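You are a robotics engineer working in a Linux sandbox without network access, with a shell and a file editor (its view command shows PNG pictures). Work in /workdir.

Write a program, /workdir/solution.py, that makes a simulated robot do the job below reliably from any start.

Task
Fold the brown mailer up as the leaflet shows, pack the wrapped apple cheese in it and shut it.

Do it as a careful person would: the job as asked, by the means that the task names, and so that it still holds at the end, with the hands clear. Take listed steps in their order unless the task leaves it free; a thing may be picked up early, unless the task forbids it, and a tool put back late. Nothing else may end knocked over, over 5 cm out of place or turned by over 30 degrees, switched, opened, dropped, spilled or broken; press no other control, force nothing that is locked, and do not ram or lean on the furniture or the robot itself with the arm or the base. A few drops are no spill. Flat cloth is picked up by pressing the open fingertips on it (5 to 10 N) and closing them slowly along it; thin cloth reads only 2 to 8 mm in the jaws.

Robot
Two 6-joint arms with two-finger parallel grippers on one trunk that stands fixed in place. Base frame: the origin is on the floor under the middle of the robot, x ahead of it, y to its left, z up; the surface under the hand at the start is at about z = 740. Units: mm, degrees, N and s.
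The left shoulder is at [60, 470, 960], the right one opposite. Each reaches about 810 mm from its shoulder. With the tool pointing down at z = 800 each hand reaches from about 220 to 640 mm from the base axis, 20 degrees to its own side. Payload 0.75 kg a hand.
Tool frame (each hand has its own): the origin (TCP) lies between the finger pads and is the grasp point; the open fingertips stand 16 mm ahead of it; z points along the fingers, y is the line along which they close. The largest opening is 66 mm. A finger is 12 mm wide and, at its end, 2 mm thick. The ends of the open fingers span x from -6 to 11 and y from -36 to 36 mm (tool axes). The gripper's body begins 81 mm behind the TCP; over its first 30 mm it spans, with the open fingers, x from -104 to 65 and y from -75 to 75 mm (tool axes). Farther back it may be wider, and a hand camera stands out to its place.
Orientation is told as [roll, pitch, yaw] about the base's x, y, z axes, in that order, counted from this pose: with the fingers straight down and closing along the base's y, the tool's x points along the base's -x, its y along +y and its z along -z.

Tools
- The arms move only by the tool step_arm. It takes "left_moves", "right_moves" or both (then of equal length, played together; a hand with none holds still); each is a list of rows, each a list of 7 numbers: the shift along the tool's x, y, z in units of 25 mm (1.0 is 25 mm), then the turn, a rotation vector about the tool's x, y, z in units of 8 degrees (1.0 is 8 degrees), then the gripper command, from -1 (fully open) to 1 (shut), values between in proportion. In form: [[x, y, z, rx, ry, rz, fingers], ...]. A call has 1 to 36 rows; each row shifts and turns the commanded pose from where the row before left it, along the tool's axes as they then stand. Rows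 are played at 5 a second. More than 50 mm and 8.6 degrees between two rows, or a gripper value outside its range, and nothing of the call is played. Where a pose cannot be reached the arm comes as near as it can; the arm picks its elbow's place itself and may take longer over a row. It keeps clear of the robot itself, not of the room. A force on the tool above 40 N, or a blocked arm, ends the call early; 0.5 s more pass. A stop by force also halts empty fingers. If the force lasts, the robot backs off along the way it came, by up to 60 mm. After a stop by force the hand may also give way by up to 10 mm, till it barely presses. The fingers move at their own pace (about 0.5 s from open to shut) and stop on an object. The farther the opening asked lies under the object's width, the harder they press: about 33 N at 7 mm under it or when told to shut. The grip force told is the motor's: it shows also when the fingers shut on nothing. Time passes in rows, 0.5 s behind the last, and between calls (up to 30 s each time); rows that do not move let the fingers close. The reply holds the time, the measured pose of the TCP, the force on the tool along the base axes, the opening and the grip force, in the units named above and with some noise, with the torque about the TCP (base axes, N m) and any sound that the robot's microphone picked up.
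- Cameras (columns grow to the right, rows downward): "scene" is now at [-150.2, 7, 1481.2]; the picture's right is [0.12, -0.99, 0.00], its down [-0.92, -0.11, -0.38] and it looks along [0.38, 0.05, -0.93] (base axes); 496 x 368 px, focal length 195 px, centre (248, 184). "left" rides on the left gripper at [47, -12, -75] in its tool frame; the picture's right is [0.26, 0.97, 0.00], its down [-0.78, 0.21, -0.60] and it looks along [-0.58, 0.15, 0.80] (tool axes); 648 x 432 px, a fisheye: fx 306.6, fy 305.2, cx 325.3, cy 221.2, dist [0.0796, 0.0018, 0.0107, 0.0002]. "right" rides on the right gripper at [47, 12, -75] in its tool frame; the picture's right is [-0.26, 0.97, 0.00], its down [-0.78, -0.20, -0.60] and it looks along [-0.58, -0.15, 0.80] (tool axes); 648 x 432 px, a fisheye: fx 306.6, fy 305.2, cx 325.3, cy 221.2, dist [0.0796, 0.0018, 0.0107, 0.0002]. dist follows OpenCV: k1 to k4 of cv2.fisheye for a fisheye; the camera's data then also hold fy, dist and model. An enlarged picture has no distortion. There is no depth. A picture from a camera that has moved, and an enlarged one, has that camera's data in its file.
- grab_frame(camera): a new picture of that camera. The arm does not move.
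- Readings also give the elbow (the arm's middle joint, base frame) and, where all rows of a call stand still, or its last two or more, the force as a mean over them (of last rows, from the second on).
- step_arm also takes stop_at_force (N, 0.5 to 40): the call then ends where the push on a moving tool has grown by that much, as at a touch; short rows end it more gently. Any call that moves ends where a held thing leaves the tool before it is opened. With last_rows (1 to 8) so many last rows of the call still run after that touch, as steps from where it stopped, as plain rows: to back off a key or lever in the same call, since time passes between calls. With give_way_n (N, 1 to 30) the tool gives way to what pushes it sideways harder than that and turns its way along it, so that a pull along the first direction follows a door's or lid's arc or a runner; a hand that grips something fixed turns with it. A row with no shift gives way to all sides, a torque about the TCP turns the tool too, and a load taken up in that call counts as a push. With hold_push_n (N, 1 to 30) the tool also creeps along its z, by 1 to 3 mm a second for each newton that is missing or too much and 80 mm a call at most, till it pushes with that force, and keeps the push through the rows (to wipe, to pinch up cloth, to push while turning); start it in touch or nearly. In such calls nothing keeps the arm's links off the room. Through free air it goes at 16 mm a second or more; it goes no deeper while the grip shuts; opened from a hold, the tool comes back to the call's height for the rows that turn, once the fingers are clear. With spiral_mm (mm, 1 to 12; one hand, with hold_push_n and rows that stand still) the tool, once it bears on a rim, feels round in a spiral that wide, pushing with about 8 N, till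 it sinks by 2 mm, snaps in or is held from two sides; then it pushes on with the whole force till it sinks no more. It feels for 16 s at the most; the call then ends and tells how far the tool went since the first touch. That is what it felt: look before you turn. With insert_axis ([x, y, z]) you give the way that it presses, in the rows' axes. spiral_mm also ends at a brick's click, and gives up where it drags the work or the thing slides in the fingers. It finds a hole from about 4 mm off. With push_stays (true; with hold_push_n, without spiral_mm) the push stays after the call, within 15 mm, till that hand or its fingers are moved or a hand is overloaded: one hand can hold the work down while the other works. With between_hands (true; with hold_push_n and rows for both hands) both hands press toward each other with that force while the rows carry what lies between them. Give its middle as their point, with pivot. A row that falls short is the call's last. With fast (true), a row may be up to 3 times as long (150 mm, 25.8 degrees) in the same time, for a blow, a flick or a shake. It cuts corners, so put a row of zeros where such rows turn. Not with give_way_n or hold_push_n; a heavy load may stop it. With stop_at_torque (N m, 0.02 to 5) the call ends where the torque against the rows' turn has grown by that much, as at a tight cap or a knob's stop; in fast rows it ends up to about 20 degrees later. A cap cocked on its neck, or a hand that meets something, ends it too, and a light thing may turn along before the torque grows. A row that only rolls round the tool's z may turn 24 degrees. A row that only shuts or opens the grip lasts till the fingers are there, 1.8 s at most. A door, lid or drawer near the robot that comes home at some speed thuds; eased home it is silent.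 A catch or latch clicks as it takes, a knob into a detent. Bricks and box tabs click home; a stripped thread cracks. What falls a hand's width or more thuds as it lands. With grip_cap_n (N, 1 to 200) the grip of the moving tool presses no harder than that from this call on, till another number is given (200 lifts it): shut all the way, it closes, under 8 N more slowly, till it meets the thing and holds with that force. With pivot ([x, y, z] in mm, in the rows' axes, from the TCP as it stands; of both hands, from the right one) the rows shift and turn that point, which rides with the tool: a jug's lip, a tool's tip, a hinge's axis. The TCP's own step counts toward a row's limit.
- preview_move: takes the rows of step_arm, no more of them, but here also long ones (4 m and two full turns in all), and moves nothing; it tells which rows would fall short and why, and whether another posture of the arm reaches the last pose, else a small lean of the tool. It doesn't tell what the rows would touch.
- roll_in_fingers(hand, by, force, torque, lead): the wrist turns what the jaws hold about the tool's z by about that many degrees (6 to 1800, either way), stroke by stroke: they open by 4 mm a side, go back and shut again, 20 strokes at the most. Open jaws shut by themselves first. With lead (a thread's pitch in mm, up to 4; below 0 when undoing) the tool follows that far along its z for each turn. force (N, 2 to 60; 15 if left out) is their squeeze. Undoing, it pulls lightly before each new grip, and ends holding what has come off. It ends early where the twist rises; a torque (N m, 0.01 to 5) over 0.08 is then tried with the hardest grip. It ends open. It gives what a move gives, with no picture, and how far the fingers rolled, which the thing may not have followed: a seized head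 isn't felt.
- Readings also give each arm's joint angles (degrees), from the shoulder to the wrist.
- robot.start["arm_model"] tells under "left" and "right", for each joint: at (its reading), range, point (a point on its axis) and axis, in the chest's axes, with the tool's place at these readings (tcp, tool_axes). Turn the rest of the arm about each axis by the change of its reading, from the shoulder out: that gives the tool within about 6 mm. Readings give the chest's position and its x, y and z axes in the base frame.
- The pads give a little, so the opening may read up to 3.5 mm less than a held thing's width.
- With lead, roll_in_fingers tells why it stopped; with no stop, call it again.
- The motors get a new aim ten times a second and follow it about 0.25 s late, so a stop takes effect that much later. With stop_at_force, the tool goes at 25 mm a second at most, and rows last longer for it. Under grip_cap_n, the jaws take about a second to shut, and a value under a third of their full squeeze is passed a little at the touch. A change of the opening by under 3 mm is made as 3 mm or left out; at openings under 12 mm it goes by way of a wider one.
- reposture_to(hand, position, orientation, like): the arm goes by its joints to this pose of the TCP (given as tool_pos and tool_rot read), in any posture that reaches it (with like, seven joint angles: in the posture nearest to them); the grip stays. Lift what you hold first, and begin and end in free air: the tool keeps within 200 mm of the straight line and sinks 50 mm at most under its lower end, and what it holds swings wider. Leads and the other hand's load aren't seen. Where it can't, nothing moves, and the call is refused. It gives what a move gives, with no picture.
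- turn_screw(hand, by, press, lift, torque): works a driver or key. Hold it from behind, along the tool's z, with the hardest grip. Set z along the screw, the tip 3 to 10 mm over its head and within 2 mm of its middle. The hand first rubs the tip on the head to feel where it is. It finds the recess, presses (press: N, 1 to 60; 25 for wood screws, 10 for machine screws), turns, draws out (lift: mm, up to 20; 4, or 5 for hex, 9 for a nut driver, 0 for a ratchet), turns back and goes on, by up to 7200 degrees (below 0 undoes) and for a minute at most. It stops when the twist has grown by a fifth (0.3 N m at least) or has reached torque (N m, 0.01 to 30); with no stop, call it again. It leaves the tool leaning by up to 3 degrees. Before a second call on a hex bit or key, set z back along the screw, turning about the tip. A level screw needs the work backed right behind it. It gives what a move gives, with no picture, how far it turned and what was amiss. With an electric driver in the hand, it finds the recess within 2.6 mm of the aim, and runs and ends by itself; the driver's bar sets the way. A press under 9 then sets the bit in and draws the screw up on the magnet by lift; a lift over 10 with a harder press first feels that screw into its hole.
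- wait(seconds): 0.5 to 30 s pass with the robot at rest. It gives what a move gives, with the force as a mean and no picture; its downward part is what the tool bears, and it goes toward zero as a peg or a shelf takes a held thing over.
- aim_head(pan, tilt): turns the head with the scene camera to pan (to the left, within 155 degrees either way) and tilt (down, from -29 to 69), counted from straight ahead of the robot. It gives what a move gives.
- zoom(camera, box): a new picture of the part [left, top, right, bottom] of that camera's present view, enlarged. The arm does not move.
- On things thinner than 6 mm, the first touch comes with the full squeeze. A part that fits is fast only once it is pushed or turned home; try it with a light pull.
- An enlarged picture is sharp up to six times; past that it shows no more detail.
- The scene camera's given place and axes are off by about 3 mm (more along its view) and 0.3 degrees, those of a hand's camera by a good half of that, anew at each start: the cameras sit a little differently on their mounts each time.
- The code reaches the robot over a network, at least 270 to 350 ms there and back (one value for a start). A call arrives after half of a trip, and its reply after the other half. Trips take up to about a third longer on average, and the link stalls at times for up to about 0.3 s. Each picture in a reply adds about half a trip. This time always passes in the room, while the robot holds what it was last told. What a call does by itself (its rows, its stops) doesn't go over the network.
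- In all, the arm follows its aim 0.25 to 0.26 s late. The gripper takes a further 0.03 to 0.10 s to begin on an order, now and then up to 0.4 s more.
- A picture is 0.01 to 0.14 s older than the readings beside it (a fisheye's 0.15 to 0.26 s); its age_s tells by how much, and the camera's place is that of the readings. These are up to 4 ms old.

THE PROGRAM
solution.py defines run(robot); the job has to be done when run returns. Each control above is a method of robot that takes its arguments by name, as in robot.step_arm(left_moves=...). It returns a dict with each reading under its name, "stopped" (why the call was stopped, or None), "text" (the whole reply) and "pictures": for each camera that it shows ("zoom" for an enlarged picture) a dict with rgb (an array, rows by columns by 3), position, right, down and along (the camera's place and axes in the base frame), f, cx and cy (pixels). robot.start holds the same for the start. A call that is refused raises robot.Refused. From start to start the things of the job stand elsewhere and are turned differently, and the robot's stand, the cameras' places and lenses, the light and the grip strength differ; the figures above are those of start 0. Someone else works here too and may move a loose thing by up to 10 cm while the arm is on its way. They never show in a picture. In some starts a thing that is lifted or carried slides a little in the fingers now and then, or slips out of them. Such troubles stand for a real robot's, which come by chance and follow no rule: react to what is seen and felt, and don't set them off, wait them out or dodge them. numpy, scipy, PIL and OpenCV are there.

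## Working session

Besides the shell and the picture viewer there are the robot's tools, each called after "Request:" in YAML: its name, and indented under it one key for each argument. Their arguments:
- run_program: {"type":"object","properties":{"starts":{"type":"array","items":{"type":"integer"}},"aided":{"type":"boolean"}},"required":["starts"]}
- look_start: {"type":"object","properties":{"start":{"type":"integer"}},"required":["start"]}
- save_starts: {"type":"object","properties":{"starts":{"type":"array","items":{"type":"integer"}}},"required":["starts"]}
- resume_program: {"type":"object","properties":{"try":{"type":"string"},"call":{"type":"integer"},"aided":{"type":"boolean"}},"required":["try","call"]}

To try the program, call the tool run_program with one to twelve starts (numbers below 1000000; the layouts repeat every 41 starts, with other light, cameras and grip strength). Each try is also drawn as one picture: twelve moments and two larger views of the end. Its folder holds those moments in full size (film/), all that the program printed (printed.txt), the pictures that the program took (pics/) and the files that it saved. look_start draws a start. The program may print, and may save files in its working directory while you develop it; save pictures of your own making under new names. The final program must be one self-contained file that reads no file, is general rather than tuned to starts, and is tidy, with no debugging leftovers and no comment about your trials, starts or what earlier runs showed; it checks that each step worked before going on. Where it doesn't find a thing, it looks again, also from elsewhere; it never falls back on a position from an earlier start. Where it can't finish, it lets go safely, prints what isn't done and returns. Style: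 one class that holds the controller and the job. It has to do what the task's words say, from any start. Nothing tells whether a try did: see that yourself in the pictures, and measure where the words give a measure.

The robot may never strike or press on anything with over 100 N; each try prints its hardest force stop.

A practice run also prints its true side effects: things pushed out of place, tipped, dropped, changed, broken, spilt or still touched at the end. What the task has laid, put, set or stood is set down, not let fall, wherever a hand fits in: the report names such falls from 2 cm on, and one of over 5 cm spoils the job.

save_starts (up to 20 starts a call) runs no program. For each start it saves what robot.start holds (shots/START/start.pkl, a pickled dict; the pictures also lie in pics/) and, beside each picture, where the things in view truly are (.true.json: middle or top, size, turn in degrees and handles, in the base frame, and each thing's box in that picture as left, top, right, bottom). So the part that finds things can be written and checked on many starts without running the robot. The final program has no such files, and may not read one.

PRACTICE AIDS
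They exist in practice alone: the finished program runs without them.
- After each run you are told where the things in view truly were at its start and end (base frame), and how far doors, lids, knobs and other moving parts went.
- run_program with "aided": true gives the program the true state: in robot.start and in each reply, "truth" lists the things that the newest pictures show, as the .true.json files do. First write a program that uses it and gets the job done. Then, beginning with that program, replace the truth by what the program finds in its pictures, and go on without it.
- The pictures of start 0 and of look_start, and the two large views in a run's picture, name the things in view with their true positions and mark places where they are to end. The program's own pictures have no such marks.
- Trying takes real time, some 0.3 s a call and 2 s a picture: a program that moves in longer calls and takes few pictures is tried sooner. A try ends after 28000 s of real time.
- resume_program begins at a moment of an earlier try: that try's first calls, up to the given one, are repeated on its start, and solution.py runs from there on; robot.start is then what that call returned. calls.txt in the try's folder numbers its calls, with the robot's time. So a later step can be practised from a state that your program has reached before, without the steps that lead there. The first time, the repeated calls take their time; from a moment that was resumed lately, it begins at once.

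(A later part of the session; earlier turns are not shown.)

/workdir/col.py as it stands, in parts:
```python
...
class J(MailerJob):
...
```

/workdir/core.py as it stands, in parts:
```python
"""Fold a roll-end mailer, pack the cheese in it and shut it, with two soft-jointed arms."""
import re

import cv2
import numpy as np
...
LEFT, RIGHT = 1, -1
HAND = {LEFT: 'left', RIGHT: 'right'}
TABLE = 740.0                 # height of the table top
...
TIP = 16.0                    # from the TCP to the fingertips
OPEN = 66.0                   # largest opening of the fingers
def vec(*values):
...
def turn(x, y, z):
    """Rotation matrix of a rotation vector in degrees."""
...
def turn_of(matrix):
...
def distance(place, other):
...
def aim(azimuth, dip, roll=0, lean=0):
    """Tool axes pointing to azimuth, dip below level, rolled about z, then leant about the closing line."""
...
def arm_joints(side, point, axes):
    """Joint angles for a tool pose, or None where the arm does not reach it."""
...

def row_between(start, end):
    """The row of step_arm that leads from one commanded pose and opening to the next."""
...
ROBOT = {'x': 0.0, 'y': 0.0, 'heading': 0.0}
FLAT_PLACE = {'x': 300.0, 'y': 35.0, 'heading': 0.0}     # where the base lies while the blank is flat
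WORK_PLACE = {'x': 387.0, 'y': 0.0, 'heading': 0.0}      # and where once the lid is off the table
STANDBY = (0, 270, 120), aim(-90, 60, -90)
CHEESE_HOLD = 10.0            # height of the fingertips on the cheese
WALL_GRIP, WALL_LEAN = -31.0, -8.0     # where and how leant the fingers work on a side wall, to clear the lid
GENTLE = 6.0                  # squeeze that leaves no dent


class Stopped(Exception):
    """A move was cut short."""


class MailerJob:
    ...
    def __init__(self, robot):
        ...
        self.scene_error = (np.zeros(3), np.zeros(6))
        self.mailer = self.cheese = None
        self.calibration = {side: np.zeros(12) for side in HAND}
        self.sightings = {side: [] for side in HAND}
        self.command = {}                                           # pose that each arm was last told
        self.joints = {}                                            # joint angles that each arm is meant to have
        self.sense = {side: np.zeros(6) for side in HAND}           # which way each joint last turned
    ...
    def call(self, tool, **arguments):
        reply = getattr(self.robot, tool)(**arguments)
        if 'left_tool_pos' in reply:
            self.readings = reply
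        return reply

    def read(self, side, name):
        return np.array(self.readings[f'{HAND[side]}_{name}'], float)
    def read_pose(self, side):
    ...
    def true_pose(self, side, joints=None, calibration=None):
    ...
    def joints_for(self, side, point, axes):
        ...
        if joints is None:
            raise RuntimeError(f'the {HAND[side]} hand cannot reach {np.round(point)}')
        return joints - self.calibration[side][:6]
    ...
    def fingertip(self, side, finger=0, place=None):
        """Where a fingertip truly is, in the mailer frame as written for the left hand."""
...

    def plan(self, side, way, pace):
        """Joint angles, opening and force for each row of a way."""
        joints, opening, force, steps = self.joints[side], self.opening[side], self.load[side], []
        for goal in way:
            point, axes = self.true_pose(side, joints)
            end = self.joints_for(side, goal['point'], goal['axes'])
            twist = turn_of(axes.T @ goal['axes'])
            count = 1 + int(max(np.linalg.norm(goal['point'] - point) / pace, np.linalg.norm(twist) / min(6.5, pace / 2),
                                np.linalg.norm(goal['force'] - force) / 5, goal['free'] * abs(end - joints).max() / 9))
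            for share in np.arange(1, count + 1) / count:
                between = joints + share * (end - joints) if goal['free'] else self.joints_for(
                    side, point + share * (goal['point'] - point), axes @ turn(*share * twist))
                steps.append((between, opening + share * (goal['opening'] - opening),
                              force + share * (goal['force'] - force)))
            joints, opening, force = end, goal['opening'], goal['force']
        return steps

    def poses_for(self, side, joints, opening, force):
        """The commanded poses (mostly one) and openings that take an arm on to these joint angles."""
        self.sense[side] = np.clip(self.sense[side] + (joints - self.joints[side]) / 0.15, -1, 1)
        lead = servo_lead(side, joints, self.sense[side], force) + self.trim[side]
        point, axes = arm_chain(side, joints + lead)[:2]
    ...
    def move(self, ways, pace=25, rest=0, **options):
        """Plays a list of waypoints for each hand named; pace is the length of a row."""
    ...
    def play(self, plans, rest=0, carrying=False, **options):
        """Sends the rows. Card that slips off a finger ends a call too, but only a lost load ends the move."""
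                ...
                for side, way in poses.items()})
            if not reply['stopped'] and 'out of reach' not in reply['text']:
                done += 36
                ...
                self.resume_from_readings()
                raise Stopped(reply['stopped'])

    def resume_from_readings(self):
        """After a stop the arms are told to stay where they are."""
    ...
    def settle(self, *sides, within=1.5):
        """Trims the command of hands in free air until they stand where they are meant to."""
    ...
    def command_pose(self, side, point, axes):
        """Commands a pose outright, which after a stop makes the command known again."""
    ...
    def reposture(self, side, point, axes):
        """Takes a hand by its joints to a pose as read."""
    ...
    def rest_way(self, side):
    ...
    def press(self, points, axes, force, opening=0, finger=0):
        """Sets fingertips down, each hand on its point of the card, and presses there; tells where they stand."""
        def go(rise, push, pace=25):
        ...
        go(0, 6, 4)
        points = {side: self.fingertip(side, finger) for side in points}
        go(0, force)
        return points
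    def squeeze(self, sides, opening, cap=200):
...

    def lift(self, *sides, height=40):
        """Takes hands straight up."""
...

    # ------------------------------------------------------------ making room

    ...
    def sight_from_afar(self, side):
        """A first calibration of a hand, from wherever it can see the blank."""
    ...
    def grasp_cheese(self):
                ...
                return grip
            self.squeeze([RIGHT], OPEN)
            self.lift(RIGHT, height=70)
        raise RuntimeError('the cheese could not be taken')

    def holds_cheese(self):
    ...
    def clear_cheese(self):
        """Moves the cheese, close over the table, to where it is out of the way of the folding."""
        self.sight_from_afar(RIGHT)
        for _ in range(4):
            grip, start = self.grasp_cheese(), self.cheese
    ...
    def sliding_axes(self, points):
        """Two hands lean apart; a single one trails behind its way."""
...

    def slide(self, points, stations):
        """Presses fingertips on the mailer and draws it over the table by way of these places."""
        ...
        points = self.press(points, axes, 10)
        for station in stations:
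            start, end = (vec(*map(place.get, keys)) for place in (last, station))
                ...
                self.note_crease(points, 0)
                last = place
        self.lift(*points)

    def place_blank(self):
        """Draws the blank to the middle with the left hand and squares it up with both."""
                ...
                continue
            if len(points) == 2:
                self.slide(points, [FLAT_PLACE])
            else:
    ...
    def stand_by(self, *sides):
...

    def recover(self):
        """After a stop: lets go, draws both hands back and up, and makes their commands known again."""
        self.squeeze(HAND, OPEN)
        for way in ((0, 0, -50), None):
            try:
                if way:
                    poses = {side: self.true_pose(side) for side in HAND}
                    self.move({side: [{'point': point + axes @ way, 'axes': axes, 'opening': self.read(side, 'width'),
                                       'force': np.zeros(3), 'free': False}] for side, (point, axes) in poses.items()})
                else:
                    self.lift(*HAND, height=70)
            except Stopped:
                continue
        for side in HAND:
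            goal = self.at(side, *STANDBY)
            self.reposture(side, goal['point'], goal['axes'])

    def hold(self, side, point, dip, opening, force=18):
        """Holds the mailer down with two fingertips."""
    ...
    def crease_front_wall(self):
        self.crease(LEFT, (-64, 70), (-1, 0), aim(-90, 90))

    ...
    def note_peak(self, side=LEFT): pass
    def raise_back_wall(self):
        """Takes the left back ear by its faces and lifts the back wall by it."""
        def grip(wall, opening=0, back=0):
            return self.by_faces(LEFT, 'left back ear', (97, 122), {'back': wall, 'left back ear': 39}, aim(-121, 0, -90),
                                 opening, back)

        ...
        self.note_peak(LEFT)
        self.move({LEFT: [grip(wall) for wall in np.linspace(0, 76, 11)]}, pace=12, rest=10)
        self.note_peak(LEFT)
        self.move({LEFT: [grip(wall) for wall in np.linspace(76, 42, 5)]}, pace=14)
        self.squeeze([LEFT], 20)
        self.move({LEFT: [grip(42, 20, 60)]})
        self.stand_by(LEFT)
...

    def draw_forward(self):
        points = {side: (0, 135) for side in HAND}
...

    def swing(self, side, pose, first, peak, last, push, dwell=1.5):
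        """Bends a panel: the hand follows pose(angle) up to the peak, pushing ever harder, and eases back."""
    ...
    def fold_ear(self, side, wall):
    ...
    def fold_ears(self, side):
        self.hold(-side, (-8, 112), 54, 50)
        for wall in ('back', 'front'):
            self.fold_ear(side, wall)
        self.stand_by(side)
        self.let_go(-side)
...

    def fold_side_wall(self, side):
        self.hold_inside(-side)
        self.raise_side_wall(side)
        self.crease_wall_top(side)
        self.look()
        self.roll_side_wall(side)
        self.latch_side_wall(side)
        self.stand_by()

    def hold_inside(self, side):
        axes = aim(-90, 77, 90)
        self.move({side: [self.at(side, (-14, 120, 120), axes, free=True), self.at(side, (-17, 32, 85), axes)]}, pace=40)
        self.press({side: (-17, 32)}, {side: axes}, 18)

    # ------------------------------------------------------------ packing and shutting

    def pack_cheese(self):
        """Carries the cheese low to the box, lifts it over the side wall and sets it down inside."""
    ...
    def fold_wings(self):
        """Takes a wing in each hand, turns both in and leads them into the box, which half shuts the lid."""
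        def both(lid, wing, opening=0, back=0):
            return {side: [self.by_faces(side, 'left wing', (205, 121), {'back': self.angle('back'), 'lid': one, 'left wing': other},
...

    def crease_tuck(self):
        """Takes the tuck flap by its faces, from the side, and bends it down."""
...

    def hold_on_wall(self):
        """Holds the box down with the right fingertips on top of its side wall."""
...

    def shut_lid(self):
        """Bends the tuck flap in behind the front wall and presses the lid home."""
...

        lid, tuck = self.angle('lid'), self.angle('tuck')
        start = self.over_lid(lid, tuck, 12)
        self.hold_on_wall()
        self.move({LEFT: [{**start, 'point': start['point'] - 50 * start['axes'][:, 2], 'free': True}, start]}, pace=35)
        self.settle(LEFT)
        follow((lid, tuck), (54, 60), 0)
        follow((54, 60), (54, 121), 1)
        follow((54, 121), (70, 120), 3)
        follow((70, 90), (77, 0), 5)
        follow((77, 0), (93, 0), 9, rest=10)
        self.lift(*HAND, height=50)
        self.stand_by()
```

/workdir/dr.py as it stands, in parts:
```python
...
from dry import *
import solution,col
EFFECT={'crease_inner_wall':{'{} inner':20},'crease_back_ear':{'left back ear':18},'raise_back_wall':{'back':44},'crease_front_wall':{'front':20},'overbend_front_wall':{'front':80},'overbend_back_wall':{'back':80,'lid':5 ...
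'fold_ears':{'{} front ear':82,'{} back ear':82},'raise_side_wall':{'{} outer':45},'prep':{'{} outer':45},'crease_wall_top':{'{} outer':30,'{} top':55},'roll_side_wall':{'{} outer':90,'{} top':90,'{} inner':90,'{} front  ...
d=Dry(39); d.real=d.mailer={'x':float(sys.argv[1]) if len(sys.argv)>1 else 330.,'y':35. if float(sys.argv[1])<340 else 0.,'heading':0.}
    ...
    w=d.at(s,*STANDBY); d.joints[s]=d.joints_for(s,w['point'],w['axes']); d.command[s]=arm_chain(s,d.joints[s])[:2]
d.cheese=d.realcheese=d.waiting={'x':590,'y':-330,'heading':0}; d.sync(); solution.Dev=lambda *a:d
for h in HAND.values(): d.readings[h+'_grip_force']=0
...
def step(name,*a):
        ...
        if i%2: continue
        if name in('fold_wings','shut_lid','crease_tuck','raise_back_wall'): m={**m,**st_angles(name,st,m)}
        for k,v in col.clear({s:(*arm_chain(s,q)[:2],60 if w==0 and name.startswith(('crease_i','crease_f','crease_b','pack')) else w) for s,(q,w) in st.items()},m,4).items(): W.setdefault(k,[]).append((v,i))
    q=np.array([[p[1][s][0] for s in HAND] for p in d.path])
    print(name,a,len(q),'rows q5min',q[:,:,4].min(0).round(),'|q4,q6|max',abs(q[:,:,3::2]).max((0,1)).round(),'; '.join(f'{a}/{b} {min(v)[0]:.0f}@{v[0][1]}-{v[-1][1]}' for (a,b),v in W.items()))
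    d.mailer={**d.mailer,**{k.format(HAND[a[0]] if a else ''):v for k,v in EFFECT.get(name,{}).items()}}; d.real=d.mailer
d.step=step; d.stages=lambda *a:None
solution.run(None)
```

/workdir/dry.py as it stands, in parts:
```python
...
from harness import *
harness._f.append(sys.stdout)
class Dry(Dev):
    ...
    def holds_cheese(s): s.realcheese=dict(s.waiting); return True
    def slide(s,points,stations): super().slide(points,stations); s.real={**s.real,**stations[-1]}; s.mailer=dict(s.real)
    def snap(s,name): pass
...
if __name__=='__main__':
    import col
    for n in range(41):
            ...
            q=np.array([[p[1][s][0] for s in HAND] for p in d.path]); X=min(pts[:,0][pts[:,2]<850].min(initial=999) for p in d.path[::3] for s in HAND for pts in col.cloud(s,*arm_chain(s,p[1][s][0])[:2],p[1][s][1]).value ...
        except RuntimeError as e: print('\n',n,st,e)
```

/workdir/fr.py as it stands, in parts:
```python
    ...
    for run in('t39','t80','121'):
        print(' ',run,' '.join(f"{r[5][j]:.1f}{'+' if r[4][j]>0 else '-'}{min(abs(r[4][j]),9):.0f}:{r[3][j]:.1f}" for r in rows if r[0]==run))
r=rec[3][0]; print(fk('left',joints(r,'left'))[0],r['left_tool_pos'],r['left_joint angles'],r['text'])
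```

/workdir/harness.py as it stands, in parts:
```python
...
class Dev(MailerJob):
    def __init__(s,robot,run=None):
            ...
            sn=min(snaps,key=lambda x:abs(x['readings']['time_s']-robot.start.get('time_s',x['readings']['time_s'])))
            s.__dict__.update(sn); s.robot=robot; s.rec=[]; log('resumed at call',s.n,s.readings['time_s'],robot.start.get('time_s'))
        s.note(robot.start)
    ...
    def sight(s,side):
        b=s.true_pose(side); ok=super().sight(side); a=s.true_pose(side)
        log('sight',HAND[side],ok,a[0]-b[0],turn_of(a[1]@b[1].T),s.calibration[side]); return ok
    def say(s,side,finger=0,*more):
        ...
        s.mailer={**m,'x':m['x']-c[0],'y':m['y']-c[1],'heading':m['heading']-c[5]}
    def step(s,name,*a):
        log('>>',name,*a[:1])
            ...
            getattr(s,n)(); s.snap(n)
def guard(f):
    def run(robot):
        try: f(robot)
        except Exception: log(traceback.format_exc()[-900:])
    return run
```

```bash
cd /workdir && cp core.py core_v1.py && python3 - <<'E'
s=open('core.py').read()
def rep(a,b,n=1):
    global s
    assert s.count(a)>=1,a
    s=s.replace(a,b) if n==0 else s.replace(a,b,n)
def between(a,b,new):
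    global s
    i=s.index(a); j=s.index(b,i) if b else len(s); s=s[:i]+new+s[j:]
rep("import re\n","import re\nfrom collections import Counter\n")
rep('''def row_between(''','''def lowest_corner(point, axes, opening):
    """Height over the table of the gripper's lowest corner: fingertip, knuckle, rail or camera."""
    corners = vec((6, opening / 2, TIP), (27, opening / 2 + 31, -56), (18, 75, -77))
    corners = np.r_[corners, corners * (-1, 1, 1), vec((-104, 22, -81), (65, 21, -68))]
    return (point + np.r_[corners, corners * (1, -1, 1)] @ axes.T)[:, 2].min() - TABLE


def row_between(''')
between("FLAT_PLACE = ","STANDBY = ",'''FLAT_PLACE = {'x': 304.0, 'y': 35.0, 'heading': 0.0}     # where the base lies while the blank is flat
WORK_X = 397.0                # and how far ahead of the arms once the lid is off the table
''')
rep('''class Stopped(Exception):
    """A move was cut short."""
''','''class Stopped(Exception):
    """A step was cut short."""
''')
rep("raise RuntimeError(","raise Stopped(",0)
rep('''        self.mailer = self.cheese = None
''','''        self.mailer = self.cheese = None
        self.waiting = self.work_place = None                       # where the cheese waits and the mailer is folded
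        self.packed = False
        self.heard = ''
''')
rep('''        reply = getattr(self.robot, tool)(**arguments)
''','''        try:
            reply = getattr(self.robot, tool)(**arguments)
        except self.robot.Refused as refusal:
            raise Stopped(f'{tool} was refused') from refusal
        self.heard += ' '.join(re.findall('heard: .*', reply['text']))
''')
between("    def plan(self","    def poses_for",'''    def plan(self, side, way, pace):
        """Joint angles, opening and force for each row of a way; it sinks slowly near the table and never into it."""
        joints, opening, force, steps = self.joints[side], self.opening[side], self.load[side], []
        for goal in way:
            point, axes = self.true_pose(side, joints)
            end = self.joints_for(side, goal['point'], goal['axes'])
            twist, height = turn_of(axes.T @ goal['axes']), lowest_corner(goal['point'], goal['axes'], goal['opening'])
            if height < min(-6, lowest_corner(point, axes, opening)):
                raise Stopped(f'the {HAND[side]} hand would meet the table')
            count = 1 + int(max(np.linalg.norm(goal['point'] - point) / pace, np.linalg.norm(twist) / min(6.5, pace / 2),
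                                np.linalg.norm(goal['force'] - force) / 5, goal['free'] * abs(end - joints).max() / 9,
                                (height < 70) * (point - goal['point'])[2] / 13))
            for share in np.arange(1, count + 1) / count:
                between = joints + share * (end - joints) if goal['free'] else self.joints_for(
                    side, point + share * (goal['point'] - point), axes @ turn(*share * twist))
                steps.append((between, opening + share * (goal['opening'] - opening),
                              force + share * (goal['force'] - force)))
            joints, opening, force = end, goal['opening'], goal['force']
        return steps

''')
between("            if not reply['stopped'] and 'out of reach'","    def resume_from_readings",'''            short = re.search(r'out of reach.*?row (\\d+).*?short by ([\\d.]+) mm', reply['text'])
            slipped = re.search(r'(?:row (\\d+).*)?held thing', str(reply['stopped']))
            if not reply['stopped'] and not short:
                done += 36
                continue
            try:
                if not (slipped and not carrying or not reply['stopped'] and float(short[2]) < 2):
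                    raise Stopped(reply['stopped'] or 'a pose was out of reach')
                done = min(done + int((slipped or short)[1] or 36), total)
                for side in HAND:
                    self.command_pose(side, *(poses[side][done][:2] if side in poses else self.command[side]))
            except Stopped:
                self.resume_from_readings()
                raise

''')
rep('''        points = {side: self.fingertip(side, finger) for side in points}
        go(0, force)''','''        for side in points:
            points[side] = self.fingertip(side, finger)
            goal = self.at(side, points[side], axes[side], opening, finger)
            self.joints[side] = self.joints_for(side, goal['point'], goal['axes'])
        go(0, force)''')
between("    def lift(self","    # ------------------------------------------------------------ making room",'''    def lift(self, *sides, height=40, back=0):
        """Takes hands straight up, and back along their fingers."""
        poses = {side: self.true_pose(side) for side in sides}
        self.move({side: [{'point': point + share * (vec(0, 0, height) - back * axes[:, 2]), 'axes': axes,
                           'opening': self.opening[side], 'force': np.zeros(3), 'free': False} for share in (0.05, 1)]
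                   for side, (point, axes) in poses.items()})

''')
between("    def recover(self):","    def hold(self",'''    def recover(self):
        """After a stop: lets go, draws both hands back and up, and makes their commands known again."""
        self.resume_from_readings()
        for side in HAND:
            width = self.read(side, 'width')
            self.opening[side] = min(width + 14, OPEN) if width > 1 else 0
        self.play({side: [(self.joints[side], self.opening[side], self.load[side])] for side in HAND}, rest=3, grip_cap_n=200)
        for side in sorted(HAND, key=lambda side: -self.true_pose(side)[0][2]):
            for height, back in ((4, 25), (0, 30), (35, 0), (35, 0), (35, 0)):
                with suppress(Stopped):
                    if self.true_pose(side)[0][2] < TABLE + (220 if back else 150):
                        self.lift(side, height=height, back=back)
            goal = self.at(side, *STANDBY, place=self.work_place) if self.work_place else self.rest_way(side)[0]
            self.reposture(side, goal['point'], goal['axes'])

''')
rep("from collections import Counter\n","from collections import Counter\nfrom contextlib import suppress\n")
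rep('''            raise Stopped('the hands could not be calibrated')
''','''            raise Stopped('the hands could not be calibrated')
        ahead = max(self.true_pose(side)[0][0] - self.read_pose(side)[0][0] for side in HAND)
        self.work_place = {'x': WORK_X + max(ahead, -4), 'y': 0.0, 'heading': 0.0}
        self.stand_by()
''')
rep('''{'back': wall, 'left back ear': 39}, aim(-121, 0, -90),
                                 opening, back)''','''angles, aim(-121, 0, -90), opening, back)''')
rep('''        def grip(wall, opening=0, back=0):
''','''        def grip(wall, opening=0, back=0):
            angles = {'back': wall, 'left back ear': np.interp(wall, (20, 90), (39, 18))}
''')
rep("np.linspace(0, 76, 11)]}, pace=12, rest=10)","np.linspace(0, 90, 12)]}, pace=12, rest=20)")
rep("np.linspace(76, 42, 5)","np.linspace(90, 48, 6)"); rep("grip(42, 20, 60)","grip(48, 20, 60)")
rep("(-64, 70), (-1, 0)","(-64, 76), (-1, 0)")
between("    def draw_forward(self):","    def swing(self",'''    def shift_mailer(self, place):
        """Draws the part-folded mailer to a place, by its flat side walls or by the tops of standing ones."""
        points, axes = {}, self.sliding_axes(HAND)
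        for side in HAND:
            if self.wall_stands(side):
                points[side], axes[side] = self.hold_on_wall(side, 12), WALL_TOP_AXES
            else:
                ahead = np.clip(300 - self.mailer['x'] + 2.3 * side * self.mailer['heading'], 0, 30)
                point = ahead, 132 if self.angle('outer', side) < 10 else 70
                self.move({side: [self.at(side, (*point, 110), axes[side], free=True), self.at(side, (*point, 28), axes[side])]}, pace=40)
                points.update(self.press({side: point}, axes, 10))
        self.slide(points, axes, [place])
        self.stand_by()

''')
between("    def slide(self","        for station in stations",'''    def slide(self, points, axes, stations):
        """Draws the mailer over the table, by way of these places, with the fingertips that press on it."""
        keys, last = ('x', 'y', 'heading'), self.mailer
''')
rep('''                last = place
        self.lift(*points)
''','''                last = place
        self.mailer = {**self.mailer, **last}
        self.lift(*points, height=70)
''')
between("            if len(points) == 2:\n                self.slide","        raise Stopped('the blank could not be laid",'''            axes, nearer = self.sliding_axes(points), {**self.mailer, 'x': FLAT_PLACE['x'] + 15}
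            self.move({side: [self.at(side, (*point, 28), axes[side])] for side, point in points.items()})
            self.slide(self.press(points, axes, 10), axes,
                       [FLAT_PLACE] if len(points) == 2 else [nearer, {**nearer, 'y': FLAT_PLACE['y']}])
            self.lift(*points)
''')
rep("GENTLE = ","WALL_TOP_AXES = aim(-90, 52, -90)\nGENTLE = ")
between("    def hold_on_wall(self):","    def shut_lid",'''    def hold_on_wall(self, side, force):
        """Holds the box down with shut fingertips on top of its side wall; tells where they stand."""
        def on_wall(inset, height, press=0):
            return self.at(side, (-5, inset, height), WALL_TOP_AXES, force=(0, 0, -press))

        self.move({side: [{**on_wall(135, 105), 'free': True}]}, pace=35)
        for inset in (93.5, 91):
            self.move({side: [on_wall(inset + 8, 84), on_wall(inset, 75)]}, pace=14)
            self.settle(side, within=1.2)
            self.move({side: [on_wall(inset, 68, 6), on_wall(inset, 68, force)]}, pace=4)
            if self.fingertip(side)[2] > 61:
                return self.fingertip(side)
        raise Stopped('the box is not held')

''')
between("        lid, tuck = self.angle('lid'), self.angle('tuck')\n        start",None,'''        lid, tuck = self.angle('lid'), self.angle('tuck')
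        start = self.over_lid(lid, tuck, 12) if lid < 62 else self.over_lid(77, 0, 16)
        self.hold_on_wall(RIGHT, 17)
        self.move({LEFT: [{**start, 'point': start['point'] - 50 * start['axes'][:, 2], 'free': True}, start]}, pace=35)
        self.settle(LEFT)
        if lid < 62:
            follow((lid, tuck), (54, 60), 0)
            follow((54, 60), (54, 121), 1)
            follow((54, 121), (70, 120), 3)
            follow((70, 90), (77, 0), 5)
        follow((77, 0), (93, 0), 9, rest=10)
        self.lift(*HAND, height=50)
        self.stand_by()

    # ------------------------------------------------------------ the order of the work

    def rolled(self, side):
        return self.angle('top', side) + self.angle('inner', side)

    def wall_stands(self, side):
        return self.angle('outer', side) > 84 and self.rolled(side) > 176

    def out_of_place(self, place):
        off = self.mailer['x'] - place['x'], self.mailer['y'] - place['y'], self.mailer['heading']
        return not -12 < off[0] < 20 or abs(off[1]) > 24 or abs(off[2]) > 7

    def next_step(self):
        """The step that is due, judged by what was last seen, with its arguments; None once the job is done."""
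        angle, open_sides = self.angle, [side for side in (RIGHT, LEFT) if not self.wall_stands(side)]
        if not self.waiting:
            return 'get_ready',
        if not self.packed and self.cheese['x'] < 545 and distance(self.cheese, self.waiting) > 35:
            return 'clear_cheese',
        if not self.work_place:
            return ('place_blank',) if self.out_of_place(FLAT_PLACE) else ('calibrate',)
        place = FLAT_PLACE if angle('back') < 24 else self.work_place
        if self.out_of_place(place):
            return 'shift_mailer', place
        for side in open_sides:
            if angle('outer', side) + self.rolled(side) < 9:
                return 'crease_inner_wall', side
        if angle('back') < 24:
            return ('raise_back_wall',) if angle('back ear', LEFT) > 10 else ('crease_back_ear',)
        if len(open_sides) == 2 and angle('front') < 74:
            return ('overbend_front_wall',) if angle('front') > 11 else ('crease_front_wall',)
        if len(open_sides) == 2 and angle('back') < 70:
            return 'overbend_back_wall',
        for side in open_sides[::-1]:
            if angle('outer', side) < 10 and min(angle('front ear', side), angle('back ear', side)) < 68:
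                return 'fold_ears', side
        if open_sides:
            return 'fold_side_wall', open_sides[0]
        if not self.packed:
            return 'pack_cheese',
        if min(angle('wing', side) for side in HAND) < 75:
            return 'fold_wings',
        if angle('tuck') < (32 if angle('lid') < 62 else 72):
            return 'crease_tuck',
        return ('shut_lid',) if angle('back') + angle('lid') < 177 else None

    def do(self, name, *arguments):
        """Does one step, comes clear if it is cut short, and looks at what it has left."""
        try:
            getattr(self, name)(*arguments)
        except Stopped as problem:
            print(f"{name.replace('_', ' ')} was cut short: {problem}")
            self.recover()
        if self.work_place:
            self.look()

    def run(self):
        attempts = Counter()
        try:
            while step := self.next_step():
                attempts[str(step)] += 1
                if attempts[str(step)] > (8 if step[0] == 'shift_mailer' else 4):
                    raise Stopped('it failed again and again')
                self.do(*step)
        except Stopped as problem:
            with suppress(Stopped):
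                self.recover()
            print(f"Not done: {step[0].replace('_', ' ')} and all that follows it ({problem}).")
        else:
            print('The mailer is folded and shut, with the cheese in it.')
''')
between("    def fold_side_wall(self","    def hold_inside",'''    def fold_side_wall(self, side):
        """Stands a side wall up, rolls it over the ears and latches it, from wherever an earlier attempt left it."""
        if self.angle('outer', side) < 80 or self.rolled(side) < 160:
            self.hold_inside(-side)
            if self.angle('top', side) < 30:
                self.raise_side_wall(side)
                self.crease_wall_top(side)
                self.look()
                if self.angle('top', side) < 30:
                    raise Stopped('the top of the wall is not creased')
            self.roll_side_wall(side)
        else:
            self.move({side: [{**self.astride(side, 130, 36), 'free': True}, self.astride(side, 70, 36)]}, pace=35)
        self.latch_side_wall(side)
        self.stand_by()

''')
rep('''        for wall in ('back', 'front'):
            self.fold_ear(side, wall)''','''        for wall in ('back', 'front'):
            if self.angle(f'{wall} ear', side) < 68:
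                self.fold_ear(side, wall)''')
rep('''        self.squeeze([RIGHT], OPEN)
        self.stand_by(RIGHT)
''','''        self.squeeze([RIGHT], OPEN)
        self.stand_by(RIGHT)
        self.packed = True
''')
rep('''        self.sight_from_afar(RIGHT)
        for _''','''        if not self.sightings[RIGHT]:
            self.sight_from_afar(RIGHT)
        for _''')
between("        def both(lid, wing","    def crease_tuck",'''        def both(lid, share, opening=0, back=0):
            return {side: [self.by_faces(side, 'left wing', (205, 121), {'back': self.angle('back'), 'lid': one, 'left wing': (
                part * 90 + (1 - part) * self.angle('wing', side))}, aim(-170, 0, -90), opening, back)
                for one, part in np.broadcast(lid, share)] for side in HAND}

        lid = self.angle('lid')
        self.move({side: [{**way[0], 'free': True}] for side, way in both(lid, 0, 40, 75).items()}, pace=35)
        self.move(both(lid, 0, 40, 36))
        self.settle(*HAND)
        self.move(both(lid, 0, 40), pace=14)
        self.squeeze(HAND, 0)
        self.note_peak(LEFT)
        self.move(both(np.linspace(lid, min(lid, 8), 10), np.linspace(0, 1, 10)), pace=12)
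        self.move(both(np.linspace(min(lid, 8), 61, 12), 1), pace=10, rest=10)
        self.note_peak(LEFT)
        self.squeeze(HAND, 16)
        self.move(both(60, 0.98, 16, 48), pace=14)
        self.move({side: [self.at(side, (-70, 170, 110), aim(0, 40), 16), self.at(side, (-50, 210, 130), aim(0, 70), 16)]
                   for side in HAND}, pace=35)
        self.stand_by()

''')
open('core.py','w').write(s)
h=open('harness.py').read()
i=h.index("    def step(s,name"); j=h.index("def guard")
h=h[:i]+'''    def do(s,name,*a):
        log('>>',name,*a[:1]); s.heard=''
        super().do(name,*a); s.snap(name+' '+s.heard)
        if s.until==name: raise SystemExit
    until=None; step=do
'''+h[j:]
h=h.replace("        except Exception: log(","        except SystemExit: pass\n        except Exception: log(")
h=h.replace("log('sight',HAND[side],ok,a[0]-b[0],turn_of(a[1]@b[1].T),s.calibration[side]); return ok","ok and len(s.sightings[side])>1 or log('sight',HAND[side],ok,a[0]-b[0],s.calibration[side]); return ok")
h=h.replace("s.robot=robot; s.rec=[];","s.robot=robot; s.rec=[]; s.until=None;")
open('harness.py','w').write(h)
d=open('dry.py').read()
d=d.replace("    def slide(s,points,stations): super().slide(points,stations); s.real={**s.real,**stations[-1]}; s.mailer=dict(s.real)","    def slide(s,points,axes,stations): super().slide(points,axes,stations); s.real={**s.real,**stations[-1]}; s.mailer=dict(s.real)").replace("except RuntimeError","except Stopped").replace("harness._f.append(sys.stdout)","harness._f.append(sys.stdout); core.print=lambda *a:None")
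open('dry.py','w').write(d)
d=open('dr.py').read()
d=d.replace("d.step=step; d.stages=lambda *a:None\nsolution.run(None)","""d.work_place={'x':float(sys.argv[3]) if len(sys.argv)>3 else 397.,'y':0.,'heading':0.}; d.do=step; core.print=print
d.run()""").replace("'raise_back_wall':{'back':44}","'raise_back_wall':{'back':40}").replace("'crease_tuck':{'tuck':50}","'crease_tuck':{'tuck':50},'shut_lid':{'lid':91,'tuck':89}").replace("import solution,col","import col").replace("; solution.Dev=lambda *a:d","").replace("format(HAND[a[0]] if a else '')","format(HAND[a[0]] if a and name!='shift_mailer' else '')").replace("print(name,a,","print(name,a if name!='shift_mailer' else '',")
d=d.replace("if name in('fold_wings',","if name in('fold_wings','fold_ears','overbend_front_wall','overbend_back_wall',")
d=d.replace("' '.join","' '.join").replace("for (a,b),v in W.items()))","for (a,b),v in W.items() if 'fin' not in a or b in('plate','table') or b[1]=='.'))")
open('dr.py','w').write(d)
E
cat > solution.py <<'E'
import sys; sys.path.insert(0,'/workdir')
from harness import *
@guard
def run(robot):
    Dev(robot).run()
E
python3 dr.py 304 {} 412 | cut -c1-230;  python3 dr.py 385 "{'back':40,'left inner':18,'right inner':18}" 385 | cut -c1-230 | grep -i "plate\|Not\|table"; python3 dry.py | cut -c1-200
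```

```text
crease_inner_wall (-1,) 59 rows q5min [45. 37.] |q4,q6|max [45. 67.] 
crease_inner_wall (1,) 58 rows q5min [31. 39.] |q4,q6|max [45. 68.] 
crease_back_ear () 43 rows q5min [38. 39.] |q4,q6|max [45. 56.] 
raise_back_wall () 116 rows q5min [41. 19.] |q4,q6|max [132. 169.] l.eye/left inner 2@70-70
shift_mailer  62 rows q5min [26. 34.] |q4,q6|max [45. 62.] l.d405/lid -1@48-48; l.d405/tuck 3@48-48; l.d405/left wing -1@48-48
crease_front_wall () 71 rows q5min [48. 50.] |q4,q6|max [39. 51.] 
overbend_front_wall () 116 rows q5min [25. 37.] |q4,q6|max [144.  89.] 
overbend_back_wall () 125 rows q5min [50. 39.] |q4,q6|max [ 85. 135.] r.d405/right wing 2@76-76
fold_ears (1,) 143 rows q5min [17. 33.] |q4,q6|max [136. 111.] l.d405/left wing -0@54-56; l.rail/left inner 3@94-94
fold_ears (-1,) 147 rows q5min [33. 17.] |q4,q6|max [136. 111.] r.d405/right wing 0@60-60; r.rail/right inner 3@98-98
fold_side_wall (-1,) 279 rows q5min [48. 22.] |q4,q6|max [107. 152.] r.rail/right inner 1@234-244
fold_side_wall (1,) 279 rows q5min [22. 48.] |q4,q6|max [107. 152.] l.d405/left wing -1@204-248; l.d405/lid -1@210-248; l.rail/left inner 1@234-244; l.d405/tuck -1@248-250
hand 99 0.0
pack_cheese () 88 rows q5min [50. 38.] |q4,q6|max [39. 67.] r.rail/lid -1@48-60; r.rail/tuck 0@48-50
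fold_wings () 85 rows q5min [38. 38.] |q4,q6|max [ 94. 145.] 
crease_tuck () 55 rows q5min [52. 50.] |q4,q6|max [119. 113.] 
shut_lid () 114 rows q5min [41. 37.] |q4,q6|max [142.  99.] 
The mailer is folded and shut, with the cheese in it.
0 27 27 226 | 1 27 23 226 | 2 28 27 226 | 3 27 23 226 | 4 28 20 226 | 5 28 25 222 | 6 27 22 225 | 7 27 24 226 | 8 28 20 226 | 9 28 27 226 | 10 27 22 226 | 11 27 25 228 | 12 27 27 200 | 13 27 27 226 | 
```

```bash
cd /workdir && cat > t2.py <<'E'
from col import *
for x0,y0 in ((280,55),(304,35),(325,15)):
  j=J(x0); j.mailer['y']=y0
  for az in(-121,-128):
    for e in (18,8):
      print(x0,az,e,end=': ')
      for wall in (0,65,80,90):
        w=j.by_faces(LEFT,'left back ear',(97,122),{'back':wall,'left back ear':np.interp(wall,(20,90),(39,e))},aim(az,0,-90))
        q=arm_joints(LEFT,w['point'],w['axes']); print(None if q is None else q[3:].round().astype(int),end=' ')
      print()
E
python3 t2.py
```

```text
280 -121 18: [ 56  75 -29] [ 109   43 -128] [ 125   48 -157] None 
280 -121 8: [ 56  75 -29] [ 101   48 -127] [ 110   51 -152] [ 114   53 -167] 
280 -128 18: [ 53  83 -26] [  94   38 -112] [ 117   39 -146] [ 130   43 -167] 
280 -128 8: [ 53  83 -26] [  88   44 -113] [ 102   43 -141] [ 110   44 -159] 
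304 -121 18: [ 56  77 -24] [ 106   41 -122] [ 123   45 -152] [ 132   50 -169] 
304 -121 8: [ 56  77 -24] [  98   47 -121] [ 108   49 -146] [ 113   51 -162] 
304 -128 18: [ 53  86 -21] [  90   37 -106] [ 113   36 -140] [ 127   39 -162] 
304 -128 8: [ 53  86 -21] [  85   43 -107] [  99   42 -135] [ 107   42 -154] 
325 -121 18: [ 56  79 -19] [ 103   40 -116] [ 121   43 -147] [ 130   47 -165] 
325 -121 8: [ 56  79 -19] [  96   46 -116] [ 106   47 -141] [ 111   49 -157] 
325 -128 18: [ 53  89 -15] [ 86  37 -99] [ 109   35 -134] [ 124   37 -157] 
325 -128 8: [ 53  89 -15] [  82   43 -102] [  96   41 -130] [ 104   41 -148] 
```

```bash
cd /workdir && wc -l core.py harness.py dr.py solution.py && cat solution.py && cat harness.py && ls runs 2>/dev/null | tail -5; ls
```

```text
 1355 core.py
   74 harness.py
   39 dr.py
    5 solution.py
 1473 total
import sys; sys.path.insert(0,'/workdir')
from harness import *
@guard
def run(robot):
    Dev(robot).run()
import sys,pickle,glob,builtins,traceback,time
import numpy as np, core
from core import *
np.set_printoptions(precision=1,suppress=True,linewidth=200)
_f=[]
def log(*a):
    if not _f: _f.append(open('log.txt','w'))
    builtins.print(*[f'{x:.1f}' if isinstance(x,(float,np.floating)) else {k:round(float(v),1) if isinstance(v,(float,np.floating)) else v for k,v in x.items()} if isinstance(x,dict) else x for x in a],file=_f[0],flush=True)
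core.print=log
class Dev(MailerJob):
    def __init__(s,robot,run=None):
        s.n=0; s.truth={}; s.rec=[]
        if run is None: super().__init__(robot)
        else:
            snaps=[pickle.load(open(f,'rb')) for f in glob.glob(f'/workdir/runs/{run}/snap*.pkl')]
            sn=min(snaps,key=lambda x:abs(x['readings']['time_s']-robot.start.get('time_s',x['readings']['time_s'])))
            s.__dict__.update(sn); s.robot=robot; s.rec=[]; s.until=None; log('resumed at call',s.n,s.readings['time_s'],robot.start.get('time_s'))
        s.note(robot.start)
    def note(s,r):
        for t in r.get('truth') or []: s.truth[t['name'].replace('brown mailer','').strip() or 'base']=t
    def call(s,tool,**a):
        s.n+=1; r=super().call(tool,**a); s.note(r)
        if tool=='zoom': s.last_zoom=r['pictures']['zoom']
        if tool in('step_arm','reposture_to'):
            extra=[l[:170] for l in r['text'].split('\n') if l.strip() and not l.startswith(('left_','right_','time_s','chest','head pan','truth')) and 'joints allow' not in l and 'stops so far' not in l]
            if r['stopped'] or extra: log('   !',s.n,r['stopped'] or extra)
        return r
    def snap(s,name):
        s.call('wait',seconds=0.5)
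        d={k:v for k,v in s.__dict__.items() if k not in('robot','rec')}; d['readings']={k:v for k,v in s.readings.items() if k!='pictures'}
        pickle.dump(d,open(f'snap{s.n}.pkl','wb')); log(f'== {name}: call {s.n} t {s.readings["time_s"]}',*[s.mailer[k] for k in('x','y','heading')])
    def sight(s,side):
        b=s.true_pose(side); ok=super().sight(side); a=s.true_pose(side)
        ok and len(s.sightings[side])>1 or log('sight',HAND[side],ok,a[0]-b[0],s.calibration[side]); return ok
    def say(s,side,finger=0,*more):
        m=s.true_pose(side,s.joints[side])[0]
        log(s.n,HAND[side][0],'tip',s.fingertip(side,finger),'err',s.true_pose(side)[0]-m,'F',s.read(side,'contact_force'),'w',s.read(side,'width'),*more)
    def shot(s,P=(20,0,40),size=420):
        v=s.zoom(to_world(s.mailer,vec(*P)),size); s.angles(); return v
    def angles(s):
        b=s.truth.get('base')
        if b: log('   ang',s.n,{k.replace(' wall','').replace('left ','L').replace('right ','R'):round(t['now']) for k,t in s.truth.items() if 'now' in t and abs(t['now'])>1.5 and 'switch' not in k}.__repr__().replace("'",''),b['centre'],b['yaw']+90,b['tilt'])
    def true_state(s):
        b=s.truth['base']; m={'x':b['centre'][0],'y':b['centre'][1],'heading':b['yaw']+90}
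        for k,t in s.truth.items():
            if 'now' in t and 'switch' not in k: m[k.replace('wall top','top').replace(' wall','').replace('lid wing','wing').replace(' flap','')]=t['now']
        return m
    def note_crease(s,sides,f,shot=False):
        for side in sides: s.say(side,f,s.fingertip(side,-f),s.read(side,'grip_force'))
        if shot: s.shot(size=600)
    def note_peak(s,side=LEFT):
        s.say(side,1,s.fingertip(side,-1))
        s.shot(size=600)
    def closeup(s,side,P,half=90):
        v=s.hand_view(side)[0]; c=np.clip(project(v,to_world(s.mailer,vec(*P))),(half,half*.67),(648-half,432-half*.67))
        s.call('zoom',camera=HAND[side],box=[int(x) for x in np.r_[c-(half,half*.67),c+(half,half*.67)]])
    def look(s,*names):
        v=s.zoom(to_world(s.mailer,vec(30,0,50)),560); s.angles(); m=s.true_state()
        if not hasattr(s,'bias'): s.bias={k:s.mailer[k]-m[k] for k in'xy'}
        for k in'xy': m[k]+=s.bias[k]
        pickle.dump((s.last_zoom,s.scene_error,s.mailer,m),open(f'look{s.n}.pkl','wb'))
        about=to_world(m,(0,0,0)); c,_,agree,found=fit_camera(v,m,about,vec(3,3,.01,.001,.001,1),5)
        s.mailer={**m,'x':m['x']-c[0],'y':m['y']-c[1],'heading':m['heading']-c[5]}
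    def do(s,name,*a):
        log('>>',name,*a[:1]); s.heard=''
        super().do(name,*a); s.snap(name+' '+s.heard)
        if s.until==name: raise SystemExit
    until=None; step=do
def guard(f):
    def run(robot):
        try: f(robot)
        except SystemExit: pass
        except Exception: log(traceback.format_exc()[-900:])
    return run
059_start12
059_start29
060_start0
060_start12
060_start29
__pycache__
box.txt
col.py
core.py
core_v1.py
dev.py
dr.py
dry.py
e.sh
fitk.py
fr.py
geo.py
geo2.py
harness.py
he.pkl
he.py
he2.py
he3.py
l.sh
pics
runs
sheet.py
shots
solution.py
start0
survey.py
t.py
t1.py
t2.py
t3.py
t4.py
t5.py
t6.py
t7.py
t8.py
top.py
vis.py
```

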